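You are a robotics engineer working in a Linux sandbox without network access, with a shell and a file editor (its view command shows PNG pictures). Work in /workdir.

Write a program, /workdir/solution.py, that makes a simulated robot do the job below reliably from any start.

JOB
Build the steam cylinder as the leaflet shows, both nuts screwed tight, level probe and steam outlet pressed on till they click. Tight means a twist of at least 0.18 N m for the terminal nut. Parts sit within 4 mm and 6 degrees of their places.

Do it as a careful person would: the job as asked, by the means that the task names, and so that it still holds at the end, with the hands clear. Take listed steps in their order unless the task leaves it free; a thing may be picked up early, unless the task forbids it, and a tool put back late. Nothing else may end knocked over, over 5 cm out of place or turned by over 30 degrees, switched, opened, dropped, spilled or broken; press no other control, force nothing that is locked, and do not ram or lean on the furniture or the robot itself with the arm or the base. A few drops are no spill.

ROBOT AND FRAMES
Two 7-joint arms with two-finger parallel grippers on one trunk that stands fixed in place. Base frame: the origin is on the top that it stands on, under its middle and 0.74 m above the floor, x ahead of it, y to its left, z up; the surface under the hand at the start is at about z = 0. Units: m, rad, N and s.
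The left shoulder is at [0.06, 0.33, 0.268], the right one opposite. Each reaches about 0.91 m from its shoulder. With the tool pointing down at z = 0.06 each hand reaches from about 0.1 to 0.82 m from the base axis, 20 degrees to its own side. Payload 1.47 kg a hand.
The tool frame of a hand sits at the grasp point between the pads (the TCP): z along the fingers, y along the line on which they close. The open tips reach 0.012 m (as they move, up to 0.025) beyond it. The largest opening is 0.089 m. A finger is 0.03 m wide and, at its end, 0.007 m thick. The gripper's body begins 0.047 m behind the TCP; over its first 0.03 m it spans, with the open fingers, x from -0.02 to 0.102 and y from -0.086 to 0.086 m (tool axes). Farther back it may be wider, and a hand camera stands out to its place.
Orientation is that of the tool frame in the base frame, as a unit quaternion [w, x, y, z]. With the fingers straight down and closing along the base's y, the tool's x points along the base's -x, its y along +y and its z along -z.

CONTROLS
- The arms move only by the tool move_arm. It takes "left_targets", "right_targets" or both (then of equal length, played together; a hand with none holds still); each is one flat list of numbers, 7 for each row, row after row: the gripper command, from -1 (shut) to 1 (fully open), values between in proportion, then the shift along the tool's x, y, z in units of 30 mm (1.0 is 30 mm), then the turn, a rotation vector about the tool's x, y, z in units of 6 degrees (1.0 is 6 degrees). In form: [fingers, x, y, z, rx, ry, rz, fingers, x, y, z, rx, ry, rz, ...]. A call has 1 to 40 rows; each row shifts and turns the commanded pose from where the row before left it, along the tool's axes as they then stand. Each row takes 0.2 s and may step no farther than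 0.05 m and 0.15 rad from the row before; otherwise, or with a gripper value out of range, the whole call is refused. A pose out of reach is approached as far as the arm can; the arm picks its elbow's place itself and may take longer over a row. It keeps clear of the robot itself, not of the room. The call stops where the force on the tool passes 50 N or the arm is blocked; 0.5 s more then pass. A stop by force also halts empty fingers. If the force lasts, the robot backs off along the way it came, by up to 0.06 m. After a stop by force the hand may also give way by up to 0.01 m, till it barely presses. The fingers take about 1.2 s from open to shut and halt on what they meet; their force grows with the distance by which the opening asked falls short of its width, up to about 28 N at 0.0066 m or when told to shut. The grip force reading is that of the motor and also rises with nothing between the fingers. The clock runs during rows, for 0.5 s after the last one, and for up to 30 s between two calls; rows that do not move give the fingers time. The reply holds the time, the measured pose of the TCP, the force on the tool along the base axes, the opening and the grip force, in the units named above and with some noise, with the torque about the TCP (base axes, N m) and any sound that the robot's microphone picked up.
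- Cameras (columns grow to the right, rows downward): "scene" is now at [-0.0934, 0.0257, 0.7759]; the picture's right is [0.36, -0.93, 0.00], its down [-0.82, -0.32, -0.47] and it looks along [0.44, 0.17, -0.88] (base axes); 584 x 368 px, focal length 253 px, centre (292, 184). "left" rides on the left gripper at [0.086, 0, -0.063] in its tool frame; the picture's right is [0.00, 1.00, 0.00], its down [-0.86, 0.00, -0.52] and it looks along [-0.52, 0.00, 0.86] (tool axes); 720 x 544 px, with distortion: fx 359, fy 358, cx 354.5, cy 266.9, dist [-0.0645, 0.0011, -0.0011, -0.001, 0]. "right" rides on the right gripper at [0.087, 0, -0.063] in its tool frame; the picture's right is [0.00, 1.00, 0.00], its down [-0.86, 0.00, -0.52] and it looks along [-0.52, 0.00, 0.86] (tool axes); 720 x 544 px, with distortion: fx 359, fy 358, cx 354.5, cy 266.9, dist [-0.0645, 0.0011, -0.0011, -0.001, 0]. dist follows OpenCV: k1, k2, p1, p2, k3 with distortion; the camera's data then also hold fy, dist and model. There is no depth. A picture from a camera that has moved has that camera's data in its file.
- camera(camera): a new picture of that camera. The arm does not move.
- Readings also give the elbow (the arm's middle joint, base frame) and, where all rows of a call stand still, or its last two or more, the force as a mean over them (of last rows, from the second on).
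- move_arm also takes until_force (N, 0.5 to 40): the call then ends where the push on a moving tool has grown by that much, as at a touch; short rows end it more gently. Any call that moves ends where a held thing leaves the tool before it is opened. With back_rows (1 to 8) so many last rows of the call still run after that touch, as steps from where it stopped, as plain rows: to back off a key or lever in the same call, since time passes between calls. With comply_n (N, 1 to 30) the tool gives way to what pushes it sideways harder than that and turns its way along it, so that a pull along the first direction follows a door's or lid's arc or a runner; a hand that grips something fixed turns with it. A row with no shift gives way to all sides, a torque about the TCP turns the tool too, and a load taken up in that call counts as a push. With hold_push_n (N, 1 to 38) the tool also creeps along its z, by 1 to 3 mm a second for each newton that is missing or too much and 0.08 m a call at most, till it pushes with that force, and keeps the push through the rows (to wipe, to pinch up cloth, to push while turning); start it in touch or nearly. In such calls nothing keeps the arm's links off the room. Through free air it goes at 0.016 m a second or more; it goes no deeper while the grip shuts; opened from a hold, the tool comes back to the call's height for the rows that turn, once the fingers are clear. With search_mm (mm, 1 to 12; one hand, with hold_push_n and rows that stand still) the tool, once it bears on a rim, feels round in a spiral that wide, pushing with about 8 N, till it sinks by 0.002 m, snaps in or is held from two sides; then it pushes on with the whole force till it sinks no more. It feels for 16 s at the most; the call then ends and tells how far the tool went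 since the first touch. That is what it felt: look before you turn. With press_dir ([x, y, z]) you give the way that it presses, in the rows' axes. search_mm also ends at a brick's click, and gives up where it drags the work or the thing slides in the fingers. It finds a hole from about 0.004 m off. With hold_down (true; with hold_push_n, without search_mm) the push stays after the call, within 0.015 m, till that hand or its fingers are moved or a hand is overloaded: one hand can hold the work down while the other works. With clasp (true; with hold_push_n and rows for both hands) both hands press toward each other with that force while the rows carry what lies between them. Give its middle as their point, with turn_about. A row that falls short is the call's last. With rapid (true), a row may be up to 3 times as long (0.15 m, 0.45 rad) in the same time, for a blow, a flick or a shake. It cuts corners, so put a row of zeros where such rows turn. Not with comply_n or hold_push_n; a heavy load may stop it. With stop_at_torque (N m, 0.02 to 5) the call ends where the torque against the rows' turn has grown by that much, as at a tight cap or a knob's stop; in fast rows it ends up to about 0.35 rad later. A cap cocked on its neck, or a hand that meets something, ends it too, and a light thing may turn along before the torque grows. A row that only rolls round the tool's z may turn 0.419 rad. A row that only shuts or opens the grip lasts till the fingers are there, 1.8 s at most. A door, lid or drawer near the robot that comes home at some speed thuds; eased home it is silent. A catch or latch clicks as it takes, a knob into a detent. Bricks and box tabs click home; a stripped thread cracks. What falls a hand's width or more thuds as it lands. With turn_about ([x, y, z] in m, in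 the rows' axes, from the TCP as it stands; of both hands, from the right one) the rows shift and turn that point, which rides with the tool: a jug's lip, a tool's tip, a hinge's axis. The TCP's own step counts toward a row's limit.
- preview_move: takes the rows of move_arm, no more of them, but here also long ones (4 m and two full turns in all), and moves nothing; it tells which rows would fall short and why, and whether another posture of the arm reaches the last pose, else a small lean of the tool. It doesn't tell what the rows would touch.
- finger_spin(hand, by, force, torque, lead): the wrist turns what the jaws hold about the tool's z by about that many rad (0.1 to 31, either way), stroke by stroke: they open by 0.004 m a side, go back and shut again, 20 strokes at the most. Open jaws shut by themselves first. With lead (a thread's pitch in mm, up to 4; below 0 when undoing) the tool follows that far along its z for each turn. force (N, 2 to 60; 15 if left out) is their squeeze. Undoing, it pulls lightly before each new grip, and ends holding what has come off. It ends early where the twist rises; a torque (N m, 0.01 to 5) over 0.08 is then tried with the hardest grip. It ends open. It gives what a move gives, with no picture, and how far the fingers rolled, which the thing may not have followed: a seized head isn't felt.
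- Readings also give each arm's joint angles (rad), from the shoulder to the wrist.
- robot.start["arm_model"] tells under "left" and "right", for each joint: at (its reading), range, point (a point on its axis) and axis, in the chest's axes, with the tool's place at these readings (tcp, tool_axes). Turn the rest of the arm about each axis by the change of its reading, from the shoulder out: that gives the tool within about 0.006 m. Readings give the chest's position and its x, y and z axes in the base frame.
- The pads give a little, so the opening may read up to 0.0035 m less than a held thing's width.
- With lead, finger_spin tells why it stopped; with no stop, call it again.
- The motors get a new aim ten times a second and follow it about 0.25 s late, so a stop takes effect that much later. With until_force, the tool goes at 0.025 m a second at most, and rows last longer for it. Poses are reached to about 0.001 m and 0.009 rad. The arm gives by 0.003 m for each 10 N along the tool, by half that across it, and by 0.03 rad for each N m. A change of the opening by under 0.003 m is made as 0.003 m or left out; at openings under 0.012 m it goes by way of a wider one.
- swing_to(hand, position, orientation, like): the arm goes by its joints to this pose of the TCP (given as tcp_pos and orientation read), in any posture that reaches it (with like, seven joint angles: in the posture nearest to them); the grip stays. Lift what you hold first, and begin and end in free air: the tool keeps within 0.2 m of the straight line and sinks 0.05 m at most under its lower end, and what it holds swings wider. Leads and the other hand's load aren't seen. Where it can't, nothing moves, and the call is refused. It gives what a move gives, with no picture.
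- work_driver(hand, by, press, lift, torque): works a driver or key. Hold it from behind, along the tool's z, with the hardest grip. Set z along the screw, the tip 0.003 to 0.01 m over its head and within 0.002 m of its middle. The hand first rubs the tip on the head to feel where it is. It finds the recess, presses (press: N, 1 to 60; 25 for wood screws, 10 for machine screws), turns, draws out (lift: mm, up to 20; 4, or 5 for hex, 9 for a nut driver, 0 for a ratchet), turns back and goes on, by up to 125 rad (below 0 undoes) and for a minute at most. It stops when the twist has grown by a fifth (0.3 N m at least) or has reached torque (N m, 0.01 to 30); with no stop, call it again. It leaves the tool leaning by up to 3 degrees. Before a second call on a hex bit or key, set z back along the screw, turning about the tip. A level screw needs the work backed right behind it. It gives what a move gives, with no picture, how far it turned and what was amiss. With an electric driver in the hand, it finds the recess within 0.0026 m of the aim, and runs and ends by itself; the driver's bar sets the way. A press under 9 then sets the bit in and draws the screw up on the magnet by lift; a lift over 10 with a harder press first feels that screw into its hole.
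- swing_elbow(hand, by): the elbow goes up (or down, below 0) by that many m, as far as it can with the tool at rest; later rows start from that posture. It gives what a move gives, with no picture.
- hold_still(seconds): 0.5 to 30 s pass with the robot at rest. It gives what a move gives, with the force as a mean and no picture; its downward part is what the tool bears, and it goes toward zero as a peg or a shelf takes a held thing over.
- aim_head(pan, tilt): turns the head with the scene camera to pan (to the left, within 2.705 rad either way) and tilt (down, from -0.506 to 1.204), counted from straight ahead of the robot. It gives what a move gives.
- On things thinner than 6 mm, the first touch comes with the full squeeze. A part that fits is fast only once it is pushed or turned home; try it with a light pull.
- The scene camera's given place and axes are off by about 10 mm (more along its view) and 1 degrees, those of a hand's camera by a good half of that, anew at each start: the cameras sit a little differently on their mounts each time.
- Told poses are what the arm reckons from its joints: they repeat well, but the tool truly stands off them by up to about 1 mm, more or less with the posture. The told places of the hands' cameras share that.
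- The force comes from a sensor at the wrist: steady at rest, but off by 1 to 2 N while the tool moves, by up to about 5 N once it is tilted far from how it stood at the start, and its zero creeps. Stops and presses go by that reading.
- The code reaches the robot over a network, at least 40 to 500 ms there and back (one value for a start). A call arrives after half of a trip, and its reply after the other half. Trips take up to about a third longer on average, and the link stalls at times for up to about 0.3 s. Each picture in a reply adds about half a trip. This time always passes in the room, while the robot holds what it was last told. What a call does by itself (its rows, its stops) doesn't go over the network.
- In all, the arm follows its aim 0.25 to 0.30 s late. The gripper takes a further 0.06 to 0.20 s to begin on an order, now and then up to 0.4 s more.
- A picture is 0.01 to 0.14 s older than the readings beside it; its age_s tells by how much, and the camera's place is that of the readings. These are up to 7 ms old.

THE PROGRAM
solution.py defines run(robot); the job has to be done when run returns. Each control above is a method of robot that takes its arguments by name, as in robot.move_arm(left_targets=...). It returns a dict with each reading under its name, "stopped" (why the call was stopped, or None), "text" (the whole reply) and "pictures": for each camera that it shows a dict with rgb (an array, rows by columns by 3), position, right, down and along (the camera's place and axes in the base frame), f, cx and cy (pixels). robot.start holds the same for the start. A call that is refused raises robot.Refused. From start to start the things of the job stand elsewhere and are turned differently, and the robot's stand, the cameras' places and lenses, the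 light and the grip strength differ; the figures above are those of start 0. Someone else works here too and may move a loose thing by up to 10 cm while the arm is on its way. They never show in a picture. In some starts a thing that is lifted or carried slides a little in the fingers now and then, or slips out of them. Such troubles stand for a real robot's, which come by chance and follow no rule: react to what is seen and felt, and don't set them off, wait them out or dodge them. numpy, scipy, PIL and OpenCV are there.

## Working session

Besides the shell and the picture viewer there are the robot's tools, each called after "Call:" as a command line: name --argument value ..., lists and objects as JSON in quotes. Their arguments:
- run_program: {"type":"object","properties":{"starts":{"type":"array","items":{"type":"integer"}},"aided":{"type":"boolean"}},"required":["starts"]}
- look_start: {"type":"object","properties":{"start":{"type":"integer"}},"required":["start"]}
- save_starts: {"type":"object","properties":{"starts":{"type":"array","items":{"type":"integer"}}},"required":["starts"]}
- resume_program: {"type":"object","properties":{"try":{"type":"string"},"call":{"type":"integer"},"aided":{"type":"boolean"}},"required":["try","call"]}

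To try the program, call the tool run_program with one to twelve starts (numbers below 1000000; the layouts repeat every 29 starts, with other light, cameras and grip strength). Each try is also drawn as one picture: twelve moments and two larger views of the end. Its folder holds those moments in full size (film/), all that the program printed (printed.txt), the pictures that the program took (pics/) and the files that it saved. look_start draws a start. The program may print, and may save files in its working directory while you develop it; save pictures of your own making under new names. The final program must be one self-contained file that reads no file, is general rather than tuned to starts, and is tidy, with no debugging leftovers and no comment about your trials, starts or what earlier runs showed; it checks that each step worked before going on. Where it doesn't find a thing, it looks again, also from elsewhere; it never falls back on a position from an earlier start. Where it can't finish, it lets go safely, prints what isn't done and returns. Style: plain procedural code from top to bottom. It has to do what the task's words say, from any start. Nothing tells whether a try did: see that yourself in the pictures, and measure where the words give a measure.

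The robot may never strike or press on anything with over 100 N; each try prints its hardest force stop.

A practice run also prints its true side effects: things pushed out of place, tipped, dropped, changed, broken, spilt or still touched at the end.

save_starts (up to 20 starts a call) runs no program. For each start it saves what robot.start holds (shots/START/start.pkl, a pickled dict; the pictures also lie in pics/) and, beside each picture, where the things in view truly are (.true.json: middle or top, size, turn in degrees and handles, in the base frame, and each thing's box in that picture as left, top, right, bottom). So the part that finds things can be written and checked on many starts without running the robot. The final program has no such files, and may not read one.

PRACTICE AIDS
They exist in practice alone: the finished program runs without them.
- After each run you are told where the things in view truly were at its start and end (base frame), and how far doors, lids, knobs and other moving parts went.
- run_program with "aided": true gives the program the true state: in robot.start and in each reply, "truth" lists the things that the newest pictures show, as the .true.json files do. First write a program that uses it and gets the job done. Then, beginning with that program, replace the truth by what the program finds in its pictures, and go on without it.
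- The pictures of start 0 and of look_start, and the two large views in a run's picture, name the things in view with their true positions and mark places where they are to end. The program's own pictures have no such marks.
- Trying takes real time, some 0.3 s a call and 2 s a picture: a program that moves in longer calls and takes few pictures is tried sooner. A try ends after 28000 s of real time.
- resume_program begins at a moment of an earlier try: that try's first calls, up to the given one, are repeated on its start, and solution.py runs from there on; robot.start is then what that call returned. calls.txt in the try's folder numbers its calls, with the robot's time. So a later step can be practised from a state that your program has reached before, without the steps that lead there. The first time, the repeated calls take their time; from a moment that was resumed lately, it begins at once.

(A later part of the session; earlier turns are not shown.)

```bash
cd /workdir; cat src/e_vision.py src/f_find.py
```

```text
# ---------------------------------------------------------------- measuring in pictures

MOUNT = {hand: np.eye(4) for hand in HANDS}  # true camera pose in the frame of the told one
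WHITE = {}                                   # the shell's colour as each camera sees it


def edge_field(image, blur):
    """For each pixel a complex number: twice the angle of the edge there, and how clear it is."""
    smooth = cv2.GaussianBlur(image, (0, 0), blur)
    across, down = cv2.Sobel(smooth, -1, 1, 0) / 8, cv2.Sobel(smooth, -1, 0, 1) / 8
    xx, yy, xy = (cv2.GaussianBlur(p.sum(axis=2), (0, 0), blur) for p in (across ** 2, down ** 2, across * down))
    floor = (0.035 * smooth.mean(axis=2) + 1.5) ** 2 / blur
    return ((xx - yy + 2j * xy) / (xx + yy + floor)).astype(np.complex64)


def make_view(hand, picture, tool, opening):
    told = shift(*picture["position"])
    told[:3, :3] = Rotation.from_matrix(np.array([picture[k] for k in ("right", "down", "along")]).T).as_matrix()
    image = picture["rgb"].astype(np.float32)
    return {"hand": hand, "told": told, "tool": tool, "opening": opening, "lens": picture,
            "image": cv2.GaussianBlur(image, (0, 0), 0.7),
            "sharp": edge_field(image, 0.8), "soft": edge_field(image, 1.6)}


def look(hand):
    picture = call("camera", camera=hand)["pictures"][hand]
    return make_view(hand, picture, tool_pose(hand), reading(hand, "gripper_width"))


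def camera_pose(view):
    return view["told"] @ MOUNT[view["hand"]]


def project(view, points, pose=np.eye(4)):
    """Pixels of a body's points; given many poses of the body, a row of them for each."""
    lens, pose = view["lens"], inverse(camera_pose(view)) @ pose
    x, y, depth = np.moveaxis(points @ pose[..., :3, :3].swapaxes(-1, -2) + pose[..., None, :3, 3], -1, 0)
    x, y = x / np.maximum(depth, 1e-3), y / np.maximum(depth, 1e-3)
    k1, k2, p1, p2, k3 = lens["dist"]
    square = np.minimum(x * x + y * y, 3)
    gain = 1 + square * (k1 + square * (k2 + square * k3))
    return np.stack([lens["f"] * (x * gain + 2 * p1 * x * y + p2 * (square + 2 * x * x)) + lens["cx"],
                     lens["fy"] * (y * gain + p1 * (square + 2 * y * y) + 2 * p2 * x * y) + lens["cy"]], axis=-1)


def in_picture(view, pixels):
    rows, columns = view["sharp"].shape
    return (pixels[..., 0] > 3) & (pixels[..., 0] < columns - 4) & (pixels[..., 1] > 3) & (pixels[..., 1] < rows - 4)


def in_sight(view, points, others):
    """Which base frame points are neither outside the picture nor behind the fingers or the others."""
    seen = in_picture(view, project(view, points))
    for solids, pose in [(fingers(view["opening"] + 0.0005), view["tool"])] + others:
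        back = inverse(pose)
        local, eye = apply(back, points[seen]), apply(back, camera_pose(view)[:3, 3])
        seen[seen] = ~np.any([hidden_by(solid, local, eye) for solid in solids], axis=0)
    return seen


def outline(view, solids, pose, others):
    """The body's edge points that the view shows, in the body's frame, and the edges' normals in the picture."""
    eye = apply(inverse(pose), camera_pose(view)[:3, 3])
    spacing = 4 * np.linalg.norm(eye - solids[0]["centre"]) / view["lens"]["f"]
    points, directions = map(np.vstack, zip(*[edges_of(s, spacing, eye) for s in solids if s["edges"]]))
    seen = in_sight(view, apply(pose, points), [(solids, pose)] + others)
    points, directions = points[seen], directions[seen]
    along = unit(project(view, points + 1e-4 * directions, pose) - project(view, points, pose))
    return points, np.c_[-along[:, 1], along[:, 0]]


def sample(image, pixels):
    column, row = np.moveaxis(np.rint(pixels).astype(int), -1, 0)
    return image[np.clip(row, 0, image.shape[0] - 1), np.clip(column, 0, image.shape[1] - 1)]


def agreement(view, field, pixels, normals):
    """Per point, from -1 to 1: whether the picture has an edge there that runs the same way."""
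    return (sample(view[field], pixels) * (normals[:, 0] - 1j * normals[:, 1]) ** 2).real * in_picture(view, pixels)


def edge_share(views, solids, pose, others, changes):
    """How well the body's edges match the pictures after each of these small changes of its pose."""
    total, count = 0, 5
    for view in views:
        points, normals = outline(view, solids, pose, others)
        keep = slice(None, None, 1 + len(points) // 150)
        total = total + agreement(view, "soft", project(view, points[keep], changes @ pose), normals[keep]).sum(axis=1)
        count += len(points[keep])
    return total / count


def scan(views, solids, pose, span, others, plane=np.eye(3)[:2]):
    """Slides the body in the plane, up to span either way, to where its edges match best. Gives score and pose."""
    nearest = min(np.linalg.norm(camera_pose(view)[:3, 3] - pose[:3, 3]) for view in views)
    steps = np.linspace(-span, span, 2 * int(span / (0.008 * nearest)) + 3)
    changes = nudge(np.array(list(product(steps, steps))) @ np.c_[plane, 0 * plane])
    scores = edge_share(views, solids, pose, others, changes)
    return scores.max(), changes[np.argmax(scores)] @ pose


def nearest_edges(view, pixels, normals, reach):
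    """How far along each normal the picture's edge lies, and how much to trust it."""
    steps = np.arange(-reach - 1, reach + 1.01, 0.5)
    places = pixels[:, None] + steps[:, None] * normals[:, None]
    profile = np.stack([map_coordinates(channel, [places[..., 1], places[..., 0]], order=1, mode="nearest")
                        for channel in np.moveaxis(view["image"], -1, 0)], axis=-1)
    slope = np.linalg.norm(profile[:, 2:] - profile[:, :-2], axis=2)
    before, at, after, steps = slope[:, :-2], slope[:, 1:-1], slope[:, 2:], steps[2:-2]
    merit = np.sqrt(at) * (at > before) * (at >= after) * np.exp(-(steps / reach) ** 2)
    peak = np.arange(len(pixels)), np.argmax(merit, axis=1)
    bend = np.minimum(before[peak] - 2 * at[peak] + after[peak], -1e-6)
    found = steps[peak[1]] + np.clip(0.25 * (before[peak] - after[peak]) / bend, -0.3, 0.3)
    clear = agreement(view, "sharp", pixels + found[:, None] * normals, normals)
    return found, np.maximum(clear, 0) * (merit[peak] > 0)


def adjust(views, things, poses_for, spreads, others, reaches=(5, 3, 2, 2)):
    """Finds the values, each within about its spread of zero, for which the things' edges fit the views.

    Each thing is a list of solids, and poses_for(values, view) lists their poses. Gives the values and a score up to 1.
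    """
    spreads = np.array(spreads, float)
    scaled, score = np.zeros(len(spreads)), 0.0
    for reach in reaches:
        gaps, trusts, slopes = [], [], []
        for view in views:
            posed = list(zip(things, poses_for(scaled * spreads, view)))
            varied = np.array([poses_for((scaled + 0.01 * way) * spreads, view) for way in np.eye(len(spreads))])
            for k, (solids, pose) in enumerate(posed):
                points, normals = outline(view, solids, pose, others + posed[:k] + posed[k + 1:])
                pixels = project(view, points, pose)
                gap, trust = nearest_edges(view, pixels, normals, reach)
                gaps.append(gap)
                trusts.append(trust)
                slopes.append(((project(view, points, varied[:, k]) - pixels) * normals).sum(axis=2).T / 0.01)
        gaps, trusts, slopes = np.concatenate(gaps), np.concatenate(trusts), np.vstack(slopes)
        step = np.zeros(len(spreads))
        for _ in range(6):
            weighted = slopes.T * (trusts / (1 + ((gaps - slopes @ step) / (0.3 * reach)) ** 2))
            step = np.linalg.solve(weighted @ slopes + np.eye(len(spreads)), weighted @ gaps - scaled)
        scaled = scaled + step
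        score = (trusts * np.exp(-((gaps - slopes @ step) / 0.9) ** 2)).sum() / (len(gaps) + 5)
    return scaled * spreads, score


def refine(views, solids, pose, spreads, others, frame=None):
    """Fits a body's pose; spreads are three shifts in mm and three turns in degrees, along the frame's axes."""
    frame = shift(*apply(pose, solids[0]["centre"])) if frame is None else frame
    rest = inverse(frame) @ pose
    spreads = np.r_[np.array(spreads[:3]) / 1000, np.radians(spreads[3:])]
    values, score = adjust(views, [solids], lambda values, view: [frame @ nudge(values) @ rest], spreads, others)
    return score, frame @ nudge(values) @ rest


def follow(views, solids, pose, span, spreads, others):
    """Finds a body that has shifted sideways by up to span. Gives score and pose."""
    return refine(views, solids, scan(views, solids, pose, span, others)[1], spreads, others)

# ---------------------------------------------------------------- finding the parts

SCENE = {name: shift(z=-2) for name in ("board", "shell", "leaflet")}  # their poses; out of the way until found
BUILT = []   # solids of the cylinder as far as it is built
LOOSE = []   # the parts still to be fitted: {"kind", "pose"}

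RANDOM = np.random.default_rng(0)
TURNS = np.array([about_z(angle) for angle in range(0, 360, 15)])
CERTAIN, SURE, PLAUSIBLE = 0.42, 0.3, 0.2                 # scores of a fit
LEVEL, TIPPED = (3, 3, 0.7, 0.1, 0.1, 4), (3, 3, 2, 5, 5, 5)  # how far a fit may stray, in mm and degrees

# The places that are searched, in the board's frame.
CELL = 0.0025
GRID = np.dstack(np.meshgrid(np.arange(-0.33, 0.385, CELL), np.arange(-0.445, 0.445, CELL)))


def bodies(*without):
    """Everything known that can hide or obstruct a part, as solids and pose."""
    return [(BUILT, SCENE["shell"]), (SOLIDS["board"], SCENE["board"]), (SOLIDS["leaflet"], SCENE["leaflet"])] + [
        (SOLIDS[part["kind"]], part["pose"]) for part in LOOSE if not any(part is other for other in without)]


def surface(solids, spacing=0.004):
    return np.vstack([edges_of(solid, spacing)[0] for solid in solids])


def middle(kind, pose):
    return apply(pose, SOLIDS[kind][0]["centre"])


def hangs(kind, pose):
    """Whether a flat part hangs or leans on something."""
    return kind in FLAT and 8 < tilt(pose) < 172


def rolls(pose):
    return 45 < tilt(pose) < 135


def blockers(views, point, reach, without=None):
    """Those solids that lie near enough to the lines of sight to hide something within reach of the point."""
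    lines = np.vstack([np.linspace(point, camera_pose(view)[:3, 3], 40) for view in views])
    near = [([solid for solid in solids if distance_to(solid, apply(inverse(pose), lines)).min() < reach + 0.006], pose)
            for solids, pose in bodies(without)]
    return [body for body in near if body[0]]


def coloured(view, kind, pixels):
    red, green, blue = np.moveaxis(np.log((sample(view["image"], pixels) + 1) / WHITE[view["hand"]]), -1, 0)
    values, ranges = np.stack([red - green, blue - green, green], axis=-1)[..., None, :], np.array(COLOURS[kind])
    return ((values > ranges[..., 0]) & (values < ranges[..., 1])).all(axis=-1).any(axis=-1)


def colour_share(views, kind, pose, others, changes=np.eye(4)):
    """How much of the part would show its colour at this pose, or after each of these small changes of it."""
    if kind not in COLOURS:
        return 1.0

    def share(solid, unseen):
        core = dict(solid, size=np.maximum(solid["size"] - 0.003, 0.001))
        if core["round"] and core["hole"]:
            core["hole"] += 0.003
        points = surface([core])
        points = points[::1 + len(points) // 100]
        shown = [(view, points[in_sight(view, apply(pose, points), others)]) for view in views]
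        hits = np.hstack([coloured(view, kind, project(view, seen, changes @ pose)) for view, seen in shown])
        return (hits.sum(axis=-1) + unseen) / (hits.shape[-1] + 1)

    # Only its peg tells the strainer's ends apart.
    pegs = [share(solid, 1) for solid in SOLIDS[kind] if solid["name"] == "peg"]
    return np.min([share(SOLIDS[kind][0], 0)] + pegs, axis=0)


def resting(kind, point, level, part_tilt, part_heading):
    """The pose of a part that rests on this level with its middle over the point."""
    pose = about_z(part_heading) @ about_y(part_tilt)
    lowest = apply(pose, surface(SOLIDS[kind], 0.002))[:, 2].min()
    return shift(*(point[:2] - middle(kind, pose)[:2]), level - lowest) @ pose


def supports():
    """What a part can lie on besides the table, as solids and pose."""
    return [([solid for solid in SOLIDS["board"] if solid["edges"]], SCENE["board"]), (BUILT, SCENE["shell"])]


def levels_near(point):
    """Heights of the surfaces near the point that a part could rest on."""
    aloft = int(point[2] > ON_CYLINDER)
    solids, pose = supports()[aloft]
    local = apply(inverse(pose), point)
    levels = [top_of(solid) for solid in solids if aloft * ON_CYLINDER < top_of(solid) < LID_TOP + 0.003
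              and distance_to(solid, np.array([[*local[:2], solid["centre"][2]]]))[0] < 0.03 + 0.05 * aloft]
    if not levels or (abs(local[:2]) > SOLIDS["board"][0]["size"][:2] - 0.02).any():
        levels.append(0.0)
    return sorted(set(np.round(levels, 4)))


def rests_near(kind, point):
    """Poses in which the part could rest near the point, each with how far its fit may stray."""
    stands = apply(SCENE["board"], HOLDERS["electrode"])
    if kind == "electrode" and np.linalg.norm(stands[:, :2] - point[:2], axis=1).min() < 0.012:
        stand = shift(*point[:2], BOARD_TOP) @ about_z(heading(SCENE["board"][:3, 1]))
        return [(stand @ about_y(lean), (3, 3, 0.5, 1, 0.3, 1)) for lean in np.arange(-2.4, 2.5, 0.8)]
    level_rests, edge_rests = RESTS[kind]
    levels, rests, axis = levels_near(point), [], shift(*point[:2])
    for level in levels:
        for part_tilt, step in level_rests + (edge_rests if level < levels[-1] else ()):
            first = resting(kind, point, level, part_tilt, 0)
            spreads = LEVEL if (part_tilt, step) in level_rests else TIPPED
            angles = range(0, 360 if part_tilt else SYMMETRY.get(kind, 360), step)
            rests += [(axis @ about_z(angle) @ inverse(axis) @ first, spreads) for angle in angles]
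    if kind == "bar" and np.linalg.norm(point[:2] - SCENE["shell"][:2, 3]) < 0.05:  # rolled over beside the pins
        rests += [(resting(kind, point, PLATES_TOP + lift, roll, heading(SCENE["shell"][:3, 0])), TIPPED)
                  for lift in (0, 0.007) for roll in range(0, 180, 15)]
    return rests


def support_gap(kind, pose):
    """How far the part, at this pose, would float above its support; below zero it would sink into it."""
    points = apply(pose, surface(SOLIDS[kind], 0.003))
    gaps = [distance_to(solid, apply(inverse(frame), points)).min() for solids, frame in supports() for solid in solids]
    return min(points[:, 2].min(), *gaps)


def by_colour(views, kind, fit, others):
    """The fit, with its score lowered where its colour is wrong."""
    score, pose = fit
    return score * min(1, 0.4 + 1.2 * colour_share(views, kind, pose, others)), pose


def judged(views, kind, fit, others):
    """The fit of a loose part, with its score lowered where its colour or its support is wrong."""
    score, pose = by_colour(views, kind, fit, others)
    if kind != "electrode" or tilt(pose) > 10:
        score *= np.exp(-(max(0, abs(support_gap(kind, pose)) - 0.0015) / 0.003) ** 2)
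    return score, pose


def weakest_match(views, solids, pose, others):
    """How well the body's edges match in the direction in which they do worst; a mere straight line fails this."""
    matched, count = 0, 2
    for view in views:
        points, normals = outline(view, solids, pose, others)
        weights = (unit(normals @ camera_pose(view)[:2, :2].T) @ TURNS[:12, :2, 0].T) ** 4
        matched = matched + agreement(view, "sharp", project(view, points, pose), normals) @ weights
        count = count + weights.sum(axis=0)
    return (matched / count).min()


def ranked(fits):
    return sorted(fits, key=lambda fit: -fit[0])


def best(fits):
    return ranked(fits)[0]


def shaken(views, kind, pose, others):
    """The pose of a part that may lie askew: tries random changes of its pose and narrows them down round the best."""
    spread = np.diag([0.012] * 3 + [0.25] * 3) ** 2
    for _ in range(12):
        values = np.vstack([np.zeros(6), RANDOM.multivariate_normal(np.zeros(6), spread, 1000)])
        centre = shift(*middle(kind, pose))
        changes = centre @ nudge(values) @ inverse(centre)
        merits = (edge_share(views, SOLIDS[kind], pose, others, changes)
                  + colour_share(views, kind, pose, others, changes) / 2)
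        elite = np.argsort(-merits)[:25]
        pose, apart = changes[elite[0]] @ pose, values[elite] - values[elite[0]]
        spread = 0.15 * spread + 0.7 * apart.T @ apart / len(apart)
    return pose


def turned_over(kind, pose):
    """The pose of the part when it lies the other way up, with its main solid in the same place."""
    return pose @ shift(z=2 * SOLIDS[kind][0]["centre"][2]) @ about_y(180)


def which_way_up(views, kind, fit, others):
    """The fit, turned over if need be. A nut looks much the same either way up, but for the edge of its collar."""
    score, pose = fit
    if kind != "nut" or rolls(pose):
        return fit
    collar_down, collar_up = sorted((pose, turned_over(kind, pose)), key=tilt)
    _, collar_up = refine(views, SOLIDS[kind], collar_up, TIPPED, others)
    matches = []
    for view in views:
        points, normals = outline(view, [NUT_COLLAR], collar_up, others + [(SOLIDS[kind][:1], collar_up)])
        matches += list(agreement(view, "sharp", project(view, points, collar_up), normals))
    shows = sum(matches) / (len(matches) + 5) > 0.18
    return fit if shows == (tilt(pose) > 90) else (score, collar_up if shows else collar_down)


def identify(views, kind, point, span, part=None):
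    """Finds how a part lies within span of the point; for a known part it tries harder. Gives score and pose."""
    views = [view for view in views if in_picture(view, project(view, point)).all()]
    if not views:
        return 0.0, None
    views, solids = sorted(views, key=lambda view: np.linalg.norm(camera_pose(view)[:3, 3] - point))[:3], SOLIDS[kind]
    others = blockers(views, point, span + np.linalg.norm(surface(solids) - solids[0]["centre"], axis=1).max(), part)

    def fitted(judge, pose, spreads):
        score, pose = judge(views, kind, refine(views, solids, pose, spreads, others), others)
        return score if kind == "strainer" else min(score, 1.3 * weakest_match(views, solids, pose, others)), pose

    def merit(fit):
        """Of two poses that fit about equally well, the one that explains more edges is right."""
        return fit[0] * sum(len(outline(view, solids, fit[1], others)[0]) for view in views) ** 0.4

    rough = ranked(scan(views, solids, pose, span, others) + (spreads,) for pose, spreads in rests_near(kind, point))
    likely = ranked(judged(views, kind, fit[:2], others) + fit[2:] for fit in rough[:24])[:6]
    fit = max((fitted(judged, pose, spreads) for _, pose, spreads in likely), key=merit)
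    if part is not None and fit[0] < CERTAIN:
        starts = [part["pose"], fit[1]] * 2 + [guess[1] for guess in likely]
        _, pose = max((fitted(by_colour, shaken(views, kind, pose, others), TIPPED) for pose in starts), key=merit)
        angles = range(0, SYMMETRY.get(kind, 1), 6)
        other = max((fitted(by_colour, pose @ about_z(angle), TIPPED) for angle in angles), key=merit)
        if other[0] > SURE and merit(other) > 1.25 * merit(fit) and abs(support_gap(kind, other[1])) < 0.012:
            fit = other
    return fit if part is None else which_way_up(views, kind, fit, others)


def ground(table_level, board_level, lid_level):
    """The search grid's points at these heights over the table, the board and the cylinder."""
    on_board = (abs(GRID) < SOLIDS["board"][0]["size"][:2]).all(axis=-1)
    points = apply(SCENE["board"], np.dstack([GRID, np.where(on_board, board_level, table_level)]).reshape(-1, 3))
    points[np.linalg.norm(points[:, :2] - SCENE["shell"][:2, 3], axis=1) < 0.078, 2] = lid_level
    return points


def mean_round(values, inner, outer, way=(0, 0)):
    """For each point of the grid the mean of the values in a ring round it, or in its part that lies this way."""
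    steps = np.arange(-int(outer / CELL), int(outer / CELL) + 1) * CELL
    radius, ahead = np.hypot(steps, steps[:, None]), way[0] * steps + way[1] * steps[:, None]
    ring = (radius >= inner) & (radius <= outer) & (ahead >= 0.9 * radius * np.linalg.norm(way))
    return cv2.filter2D(values.reshape(GRID.shape[:2]).astype(float), -1, ring / ring.sum()).ravel()


def peaks(points, strength, count, apart):
    """The strongest points, no two of them nearer than apart."""
    found = []
    while len(found) < count and strength.max() > 0.06:
        found.append(points[np.argmax(strength)])
        strength = np.where(np.linalg.norm(points - found[-1], axis=1) < apart, 0, strength)
    return found


def patches(views, kind, count):
    """The places on and round the board, and on the cylinder, where the kind's colour is thickest."""
    points, (inner, outer) = ground(0.024, 0.024, LID_TOP + 0.007), PATCHES[kind]
    for view in views:
        view.setdefault("ground", in_sight(view, points, [(SOLIDS["shell"], SCENE["shell"])]))
    votes = (sum(coloured(view, kind, project(view, points)) & view["ground"] for view in views)
             / (sum(view["ground"] for view in views) + 0.3))
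    strength = mean_round(votes, inner, outer) - 0.7 * mean_round(votes, 1.3 * outer, 1.8 * outer)
    return peaks(points, strength, count, 2 * outer)


def dark_spots(views, count):
    """The places where something like a washer is darker than what is round it; the table has much the same colour."""
    points, total, seen = ground(0.004, BOARD_TOP + 0.004, LID_TOP + 0.004), 0, 0.3
    for view in views:
        pixels, shown = project(view, points), in_sight(view, points, [(SOLIDS["shell"], SCENE["shell"])])
        light = np.log(sample(view["image"], pixels).mean(axis=1) + 1)
        sides = np.sort([mean_round(light, 0.0145, 0.02, way) for way in TURNS[::3, :2, 0]], axis=0)
        contrast = np.clip(2 * (sides[2] - mean_round(light, 0.004, 0.0105)), 0, 1)
        total = total + shown * contrast * mean_round(coloured(view, "washer", pixels), 0.004, 0.0105)
        seen = seen + shown
    return peaks(points, total / seen, count, 0.024)


def coloured_room(views, kind):
    """The points over and round the board at which most of the views see the kind's colour."""
    points = apply(SCENE["board"], np.mgrid[-0.25:0.3:0.004, -0.445:0.445:0.004, 0:0.26:0.004].reshape(3, -1).T)
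    votes = sum(coloured(view, kind, project(view, points)) for view in views)
    points, votes = points[votes >= 3], votes[votes >= 3]
    return points[votes > 0.7 * sum(in_sight(view, points, [(BUILT, SCENE["shell"])]) for view in views)]


def askew(views, kind):
    """Fits for a part that hangs or leans, from those of many random poses that best fill the room of its colour."""
    cloud, core, others = coloured_room(views, kind), surface(SOLIDS[kind][:1], 0.02), bodies()
    if len(cloud) < 20:
        return []
    turns = Rotation.random(80000, RANDOM).as_matrix()
    turns = turns[turns[:, 2, 2] > -0.2]
    places = RANDOM.choice(cloud, len(turns)) - (turns @ RANDOM.choice(core, len(turns))[..., None])[..., 0]
    gaps, _ = KDTree(cloud).query(core @ turns.swapaxes(1, 2) + places[:, None], distance_upper_bound=0.02)
    fits = []
    for k in np.argsort(np.minimum(gaps, 0.02).sum(axis=1))[:5]:
        pose = shaken(views, kind, shift(*places[k]) @ turn(turn_vector(turns[k])), others)
        fits.append(by_colour(views, kind, refine(views, SOLIDS[kind], pose, TIPPED, others), others))
    return ranked(fits)[:2]


def leads(views, kind, count):
    """Scores and poses of what looks like such a part in these views, the most likely first."""
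    def fits_at(places, span):
        return [fit for fit in ranked(identify(views, kind, place, span) for place in places) if fit[0] > 0.08]

    if kind in HOLDERS:
        yield from fits_at(apply(SCENE["board"], HOLDERS[kind]), 0.004)
    if kind == "washer":
        yield from fits_at(dark_spots(views, count + 5), 0.012)
    yield from fits_at(patches(views, "plate" if kind == "electrode" else kind, count + 3), SPANS.get(kind, 0.012))
    if kind in ("strainer", "bar", "gasket"):
        yield from askew(views, kind)


def find_shell(views):
    """Searches the whole work area for the shell's rim. Gives score and pose."""
    return best(scan(views, SOLIDS["shell"][:2], shift(x, y), 0.04, [])
                for x in np.arange(0.24, 0.53, 0.07) for y in np.arange(-0.2, 0.45, 0.07))


def find_leaflet(views):
    """Searches behind the board for the leaflet, which leans there. True if it is found."""
    start = SCENE["board"] @ shift(0.188, 0.22, 0.005) @ about_y(30)
    score, pose = follow(views, SOLIDS["leaflet"], start, 0.07, (3, 3, 0.5, 0.1, 0.5, 2), [(BUILT, SCENE["shell"])])
    if score > SURE:
        SCENE["leaflet"] = pose
    return score > SURE


def fit_mount(hand, views, names):
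    """Adjusts how the camera sits on the hand, together with the named things' places. Gives the score."""
    def poses(values):
        changes = values[6:].reshape(-1, 3)
        return [SCENE[name] @ nudge([x, y, 0, 0, 0, angle]) for name, (x, y, angle) in zip(names, changes)]

    def poses_for(values, view):
        return camera_pose(view) @ inverse(nudge(values)) @ inverse(camera_pose(view)) @ poses(values)

    spreads = [0.004] * 3 + [0.01] * 3 + [0.003, 0.003, 0.03] * len(names)
    values, score = adjust(views, [SOLIDS[name] for name in names], poses_for, spreads, [], (5, 4, 3, 3, 2, 2))
    MOUNT[hand] = MOUNT[hand] @ nudge(values)
    SCENE.update(zip(names, poses(values)))
    return score


def calibrate(hand, round_views, far_views):
    """Measures the camera's mount, the shell and the board from views round the shell and others. Gives the score."""
    rows, places = [], []
    for view in round_views:
        _, pose = best(scan([view], SOLIDS["shell"], shift(z=z) @ SCENE["shell"], 0.024, [])
                       for z in np.linspace(-0.016, 0.016, 9))
        places.append(pose[:3, 3])
        rows.append(np.c_[-camera_pose(view)[:3, :3], np.eye(3)[:, :2]])
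    rough = np.linalg.lstsq(np.vstack(rows), np.concatenate(places), rcond=None)[0]
    MOUNT[hand] = MOUNT[hand] @ shift(*rough[:3])
    SCENE["shell"] = shift(*rough[3:])
    score = fit_mount(hand, round_views, ["shell"])
    shell = [(SOLIDS["shell"], SCENE["shell"])]
    _, SCENE["board"] = best(scan(round_views, SOLIDS["board"], SCENE["shell"] @ about_z(angle), 0.006, shell)
                             for angle in np.arange(-5, 5.1, 0.5))
    fit_mount(hand, round_views + far_views, ["shell", "board"])
    rim = apply(SCENE["shell"], edges_of(tube(78.4, 148.9, 149), 0.01)[0])
    WHITE[hand] = np.median(np.vstack([sample(view["image"], project(view, rim)) for view in round_views]), axis=0)
    return score
```

```bash
cd /workdir; cat src/g_plan.py
```

```text
# ---------------------------------------------------------------- planning grasps

def site(z, width, depth, rank=0, y=0, turned=(0, 0, 0), least=5):
    """A place for the pads, in mm; rank 0 is best.

    They close along its y. The tips pass it by depth, or by least when they lean.
    """
    return {"frame": shift(0, y / 1000, z / 1000) @ turn(np.radians(turned)), "width": width / 1000,
            "depth": depth / 1000, "least": min(least, depth) / 1000, "rank": rank}


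ENDWAYS = ((90, 0, 0), (-90, 0, 0))
BETWEEN_PINS = (-25, 25, -22, 22, -28, 28)
SITES = {
    "strainer": [site(99, 12.8, 10), site(70, 30.2, 12, 2), site(44, 30.2, 12, 3), site(16, 30.2, 12, 4)],
    "electrode": [site(145, 5.7, 24, turned=(0, 0, 90)), site(145, 5.7, 24, 2), site(104, 13.3, 6, 4),
                  site(60, 60, 3, 5, least=2)],
    "bar": [site(5, 26, 3.5, turned=(0, 0, 90))] + [site(8, 26, 5, 1, y, (0, 0, 90)) for y in (-47, 47)]
    + [site(5, 26, 3.5, 3, y, (0, 0, 90)) for y in BETWEEN_PINS]
    + [site(5, 10, 0, 4, y, ENDWAYS[0]) for y in BETWEEN_PINS],
    "gasket": [site(2.5, 8.4, 2, 0, y) for y in (71.4, -71.4)],
    "lid": [site(16, 24, 8, turned=(0, 0, angle)) for angle in range(0, 360, 15)],
    "washer": [site(2.4, 24, 4.5), site(3.8, 24, 4.5, 4, least=0)],
    "nut": [site(9, 25.6, 5), site(6, 25.6, 5, 1), site(12.5, 25.6, 5, 1)]
    + [site(7, 14, 7, 3, turned=way) for way in ENDWAYS],
    "probe": [site(46, 16, 8), site(52, 16, 8, 2), site(18, 4.8, 6, 3, least=2), site(9, 4.8, 6, 4, least=2)]
    + [site(28, 55.8, 6, 4, turned=way) for way in ENDWAYS],
    "outlet": [site(36, 22.8, 9), site(10, 33.6, 9, 1)]
    + [site(23, 45.8, 9, 3, turned=way, least=-7) for way in ENDWAYS],
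}
LEANS = (0, -15, -30, 15, 25, 33, -45, -68)
MOST_SLOPE = dict.fromkeys(SITES, 0.35) | {"bar": 0.72}  # of the line on which the fingers close

# The tilts in which a part is laid down to be gripped anew, the one nearest to its seat first; and where.
STAGES = {"strainer": (0, 90), "electrode": (86,), "nut": (0, 90, 180), "probe": (90,), "outlet": (101, 0, 180)}
SPOTS = [(0.09, -0.36), (0.04, -0.36), (0.12, -0.33), (-0.125, -0.27), (-0.125, -0.2), (0.05, 0.14), (0.05, 0.22),
         (-0.125, -0.12), (0.12, -0.11), (0.05, 0.29), (-0.06, 0.28)]
RAILS = (-0.085, 0.19, 0.022)  # the gasket's holder

# Held by its faces, the bar is set on one long edge, leaning so far that it falls flat.
FALLING_BAR = shift(x=0.013) @ about_y(50) @ shift(x=-0.013)

# How far above the board these may be let go, if the fingers stand out below them.
MOST_DROP = {"washer": 0.02, "gasket": 0.014}

# Round the board: table, wall and what stands beyond its two ends.
SURROUNDINGS = [box(-600, 600, -900, 900, -50, 0), box(385, 500, -900, 900, 0, 900), box(-170, 170, -900, -443, 0, 78),
                box(-170, 170, -900, -475, 0, 150), box(-200, 200, 440, 900, 0, 60)]
UNDER_RIM = [tube(81, 12, 133, hole=74)]  # this room cannot be reached from above
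TRUNK = [tube(55, 0, 800), tube(65, 0, 340, x=60, y=330), tube(65, 0, 340, x=60, y=-330)]
SLANT = shift(z=-0.05)                    # from here the fingertips go in along their own line
ROOMY, TIGHT, GROUND_GAP = 0.004, 0.001, 0.0012
TRAVEL_LEVEL, OVER_STUDS = 0.26, 0.205
FAILED = []  # hand and pose of the grasps and placements that have just failed


def shape(solids, pose=np.eye(4)):
    """Solids prepared for clearance checks."""
    return {"solids": solids, "points": apply(pose, surface(solids, 0.005)), "back": inverse(pose),
            "centres": np.array([solid["centre"] for solid in solids]),
            "sizes": np.array([solid["size"] for solid in solids])}


@lru_cache(maxsize=None)
def hand_shape(opening, closing_to=None):
    return shape(fingers(opening, closing_to) + HAND_BODY)


@lru_cache(maxsize=None)
def part_shape(kind):
    return shape(SOLIDS[kind])


def is_hooked(part):
    """Whether it is the gasket, hanging from a stud down over the shell's rim."""
    return part is not None and part["kind"] == "gasket" and tilt(part["pose"]) > 45


def obstacles(*without, from_above=True):
    """All that the hands must keep off, but for these parts."""
    fixed = SURROUNDINGS + UNDER_RIM * (from_above and not any(map(is_hooked, without)))
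    return [shape(*body) for body in bodies(*without) + [(fixed, SCENE["board"]), (TRUNK, np.eye(4))]]


def keeps_off(points, body, margin):
    """Whether all the points stay margin away from the body."""
    local = apply(body["back"], points)
    near = ((body["centres"] + body["sizes"] + margin > local.min(axis=0))
            & (body["centres"] - body["sizes"] - margin < local.max(axis=0)))
    return all(distance_to(body["solids"][k], local).min() >= margin for k in np.flatnonzero(near.all(axis=1)))


def is_clear(body, pose, room, margin):
    """Whether the body stays margin away from what is beside it and GROUND_GAP above what is under it."""
    pose = shift(z=max(margin - GROUND_GAP, 0)) @ pose
    points, back = apply(pose, body["points"]), inverse(pose)
    return (all(keeps_off(points, other, margin) for other in room)
            and all(keeps_off(apply(back, other["points"]), body, margin) for other in room))


def lean_of(tool):
    return np.degrees(np.arctan2(-tool[..., 2, 0], -tool[..., 2, 2]))


def outward_heading(hand, point):
    return heading(point[:2] - ROBOT["arms"][hand]["point"][0][:2])


def strain(hand, tool):
    """How awkward a pose is: the arm folded or stretched, the wrist rolled far, the hand leaning."""
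    distance = np.linalg.norm(tool[:2, 3] - ROBOT["arms"][hand]["point"][0][:2])
    roll = wrapped(heading(tool[:3, 1]) + 90 - outward_heading(hand, tool[:3, 3]))
    return 4 * abs(distance - 0.4) + abs(roll) / 360 + abs(lean_of(tool)) / 12 + 8 * abs(tool[2, 1])


def raised(tool, points, level):
    """The tool's pose, lifted until none of the points that ride with it is below level."""
    return shift(z=max(0, level - apply(tool, points)[:, 2].min())) @ tool


def is_possible(hand, tool, points):
    """Whether the arm can take this pose, with the points that ride on it well away from the other arm's shoulder."""
    from_shoulder = apply(tool, points) - ROBOT["arms"][other_hand(hand)]["point"][0]
    return np.linalg.norm(from_shoulder[:, :2], axis=1).min() > 0.15 and posture(hand, tool) is not None


def tops(hand, tool, points):
    """The possible poses at travelling height: straight above this one, then ever farther aside."""
    for distance, angle in [(0, 0), *product((0.06, 0.12), (180, 0, 90, -90))]:
        aside = apply(about_z(outward_heading(hand, tool[:3, 3]) + angle), [distance, 0, 0])
        top = shift(*aside) @ raised(tool, points, TRAVEL_LEVEL)
        if is_possible(hand, top, points):
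            yield top


def in_reach(hand, tool, points, room):
    """Whether the arm can come down to this pose with its forearm clear of the room."""
    if (any(hand == failed[0] and is_near(tool, failed[1], 0.05, 12) for failed in FAILED)
            or not is_possible(hand, tool, points)
            or not is_possible(hand, raised(shift(z=0.09) @ tool, points, OVER_STUDS + 0.025), points)
            or next(tops(hand, tool, points), None) is None):
        return False
    model = ROBOT["arms"][hand]
    elbow, wrist, axis = model["point"][3], model["point"][5], model["axis"][4]
    along = np.linspace(wrist, wrist + 0.8 * axis * (axis @ (elbow - wrist)), 8)
    forearm = apply(arm_chain(model, posture(hand, tool))[4], along)
    return all(keeps_off(forearm, other, 0.052) for other in room)


def turned_copies(kind, pose):
    """The poses in which the part looks just the same."""
    if kind not in SYMMETRY:
        pose = shift(*pose[:3, 3]) @ about_z(heading(pose[:3, 2])) @ about_y(tilt(pose))
    return pose @ TURNS[::SYMMETRY.get(kind, 15) // 15]


def fingerprint(pose):
    return (pose.round(4) + 0).tobytes()


def pad_points(place, lean, headroom):
    """Where on the pad the site may lie so that the pad's lower corner stays off the ground: across and depth."""
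    sine, cosine = np.sin(np.radians(lean)), np.cos(np.radians(lean))
    spare = headroom - GROUND_GAP - 0.0003 - 0.015 * abs(sine)
    options = [(across, min(place["depth"], (spare + across * sine) / cosine))
               for across in np.array([0, 4, -4, 8, -8, 11, -11]) / 1000]
    options = [(across, depth) for across, depth in options if depth >= (place["least"] if lean else 0)]
    options = options[:1] + [option for option in options[1:] if abs(option[0]) == 0.008]
    return options + [(across, depth / 2) for across, depth in options if not lean]


def grasps(kind, pose):
    """All ways to take the part, best first. Each has the tool's pose and the grip: the part in the tool's frame."""
    found, tried = [], set()
    bottom = apply(pose, part_shape(kind)["points"])[:, 2].min()
    levels = sorted(levels_near(middle(kind, pose)), key=lambda level: abs(level - bottom))[:2]
    levels += [0] * int(bottom > 0.03)
    places = [dict(place, depth=place["depth"] + 0.005 * hangs(kind, pose)) for place in SITES[kind]]
    for place, copy in product(places, turned_copies(kind, pose)):
        frame = copy @ place["frame"]
        pitch = np.degrees(np.arctan2(-frame[2, 0], frame[2, 2]))
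        facing = frame @ about_y(-pitch)
        if abs(frame[2, 1]) > MOST_SLOPE[kind] or fingerprint(facing) in tried:
            continue
        tried.add(fingerprint(facing))
        height = frame[2, 3] - abs(frame[2, 1]) * (place["width"] / 2 + 0.012)
        for lean in LEANS:
            for across, depth in {pad for level in levels for pad in pad_points(place, lean, height - level)}:
                pad = shift(across, 0, finger_reach(place["width"]) - depth)
                hold = pad @ about_y(lean - 180)
                tool, grip = facing @ inverse(hold), hold @ about_y(pitch) @ inverse(place["frame"])
                cost = place["rank"] + 150 * (place["depth"] - depth) + 150 * abs(across)
                found += [{"kind": kind, "hand": hand, "tool": tool, "grip": grip, "width": place["width"], "pad": pad,
                           "cost": cost + strain(hand, tool)} for hand in HANDS]
    return sorted(found, key=lambda grasp: grasp["cost"])


def load_points(grasp):
    """Points of the hand and of the part that it holds, in the tool's frame."""
    return np.vstack([hand_shape(grasp["width"])["points"], apply(grasp["grip"], part_shape(grasp["kind"])["points"])])


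def opening_for(grasp, margin):
    return grasp["width"] + 3 * margin + 0.002


def can_take(grasp, room, margin):
    """Whether the hand fits round the part, clear of the room, and the arm gets there."""
    part = [part_shape(grasp["kind"])]
    return (is_clear(hand_shape(opening_for(grasp, margin), grasp["width"]), grasp["tool"], room, margin)
            and is_clear(hand_shape(grasp["width"] + 0.002), inverse(grasp["grip"]), part, 0.0002)
            and in_reach(grasp["hand"], grasp["tool"], load_points(grasp), room))


def is_flimsy(grasp):
    """Whether only a corner of the pads holds a nut; that will do to turn it over on the spot, but not to carry it."""
    return grasp["kind"] == "nut" and lean_of(grasp["tool"]) < -50


def goal_at(kind, pose, lowest_lean, highest_lean):
    return {"pose": pose, "copies": turned_copies(kind, pose), "leans": (lowest_lean, highest_lean)}


def placements(grasp, goal, room):
    """Poses of the tool that bring the part to the goal and leave the hand room to open, best first."""
    opened = hand_shape(grasp["width"] + 0.007, grasp["width"])
    tools, (lowest, highest) = goal["copies"] @ inverse(grasp["grip"]), goal["leans"]
    slopes, leans = abs(tools[:, 2, 1]), lean_of(tools)
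    tools = tools[(slopes < MOST_SLOPE[grasp["kind"]]) & (leans > lowest) & (leans < highest)]
    if is_flimsy(grasp):
        tools = [tool for tool in tools if is_near(tool, grasp["tool"], 0.06, 95)]
    for margin, low in product((ROOMY, 0.0005), sorted(tools, key=lambda tool: strain(grasp["hand"], tool))):
        tool = raised(low, opened["points"], BOARD_TOP + GROUND_GAP + 0.0003)
        if (tool[2, 3] - low[2, 3] < MOST_DROP.get(grasp["kind"], 0.009) and is_clear(opened, tool, room, margin)
                and in_reach(grasp["hand"], tool, load_points(grasp), room)):
            yield tool


def transfers(kind, pose, goals, room, margins):
    """Each grasp that can bring the part from this pose to one of the goals, with that goal."""
    reached = {}
    for margin, grasp in product(margins, grasps(kind, pose)):
        key = (grasp["hand"], fingerprint(grasp["grip"]), is_flimsy(grasp) and fingerprint(grasp["tool"]))
        if key not in reached:
            reached[key] = next((goal for goal in goals if next(placements(grasp, goal, room), None) is not None), None)
        if reached[key] and (margin >= ROOMY or lean_of(grasp["tool"]) > -40) and can_take(grasp, room, margin):
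            yield dict(grasp, opening=opening_for(grasp, margin)), reached[key]


def free_spots(kind, part_tilt, room):
    """Goals on the board where the part can be laid down in this tilt."""
    steepest = 56 if kind == "gasket" else 46
    headings = (0, 90) if kind == "bar" else (0,) if part_tilt % 180 == 0 else (45, 75, 100)
    for spot, angle in product([(x, y, BOARD_TOP) for x, y in SPOTS] + [RAILS] * (kind == "gasket"), headings):
        pose = resting(kind, apply(SCENE["board"], spot), spot[2], part_tilt, angle)
        if is_clear(part_shape(kind), shift(z=0.002) @ pose, room, 0.012):
            goal = goal_at(kind, pose, -steepest, steepest)
            if kind == "bar":
                falling = [copy @ FALLING_BAR @ TURNS[::12] for copy in goal["copies"]]
                goal["copies"] = np.vstack([goal["copies"], *falling])
            yield goal


def plans(part, seat, room):
    """Grasps with their goals: the seat if that can be done at once, else a spot from which to go on."""
    kind = part["kind"]
    yield from transfers(kind, part["pose"], [seat], room, (ROOMY, TIGHT))
    known = [seat]
    for part_tilt in STAGES.get(kind, (0,)):
        onward = list(known)
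        spots = (spot for spot in free_spots(kind, part_tilt, room)
                 if np.linalg.norm((spot["pose"] - part["pose"])[:3, 3]) > 0.01
                 and any(transfers(kind, spot["pose"], onward, room, (0.006,))))
        while some := list(islice(spots, 3)):
            yield from transfers(kind, part["pose"], some, room, (ROOMY, TIGHT))
            known += some


def ways_out(part):
    """The directions and distances in which the part can slide or roll, those first that lead to the most open place."""
    kind, pose, ways = part["kind"], part["pose"], []
    body, room = part_shape(kind), obstacles(part)
    apart = [other for other in obstacles(part, from_above=False)
             if is_clear(body, shift(z=0.003) @ pose, [other], -0.003)]
    for way in (about_z(heading(pose[:3, 2])) @ TURNS[::6] if rolls(pose) else TURNS[::2])[:, :3, 0]:
        ends = [shift(*(way * distance)) @ pose for distance in np.arange(0.01, 0.085, 0.01)]
        free = list(takewhile(lambda end: is_clear(body, shift(z=0.003) @ end, apart, -0.002), ends))
        if len(free) > 1:
            openness = sum(can_take(grasp, room, TIGHT) for grasp in grasps(kind, free[-1])[:400:5])
            ways.append((openness, way, len(free) * 0.01))
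    return [way[1:] for way in ranked(ways) if way[0]]


def fingertips_on(point, way, rolling):
    """Poses in which the lower edge of the shut fingertips lies on the point, the most upright first.

    A part that rolls needs their full width, so then they trail behind that edge as they go this way.
    """
    yaws, spins = ((180,), (0, 180)) if rolling else ((180, 135, 225, 90, 270), (0, 180, 90, 270))
    for lean, yaw, spin in product((0, 15, 30, 45), yaws, spins):
        edge = shift(-0.007 if spin % 180 else -0.015, 0, -finger_reach(0))
        yield lean, hand_pose(point, heading(way) + yaw, lean) @ edge @ about_z(spin)


def drags(part):
    """Ways to draw the part out by the shut fingertips on its top: the hand, its two poses and the part's new one."""
    kind, pose, shut = part["kind"], part["pose"], hand_shape(0)
    room, slant_room = obstacles(part), obstacles(part, from_above=False)
    crown = np.r_[middle(kind, pose)[:2], apply(pose, part_shape(kind)["points"])[:, 2].max()]
    crowns = [crown] + [crown + side * pose[:3, 2] for side in (-0.03, 0.03) if kind == "strainer"]
    for (way, distance), crown in product(ways_out(part), crowns):
        stroke, rolling = way * min(distance, 0.04), rolls(pose) and abs(way @ pose[:3, 2]) < 0.5
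        lag = stroke / 2 * rolling
        for lean, start in fingertips_on(crown + 0.005 * way, way, rolling):
            end = shift(*stroke[:2], -np.linalg.norm(lag) * np.tan(np.radians(lean))) @ start
            low = [shift(z=-0.002) @ tool for tool in poses_between(start, end, 0.02)]
            high = [tool @ SLANT for tool in (start, end)]
            if (all(is_clear(shut, tool, slant_room, TIGHT) for tool in low)
                    and all(is_clear(shut, tool, room, ROOMY) for tool in high)):
                for hand in sorted(HANDS, key=lambda hand: strain(hand, start)):
                    if all(in_reach(hand, tool, shut["points"], room) for tool in low + high):
                        yield hand, start, shift(*stroke) @ start, shift(*(stroke - lag)) @ pose
```

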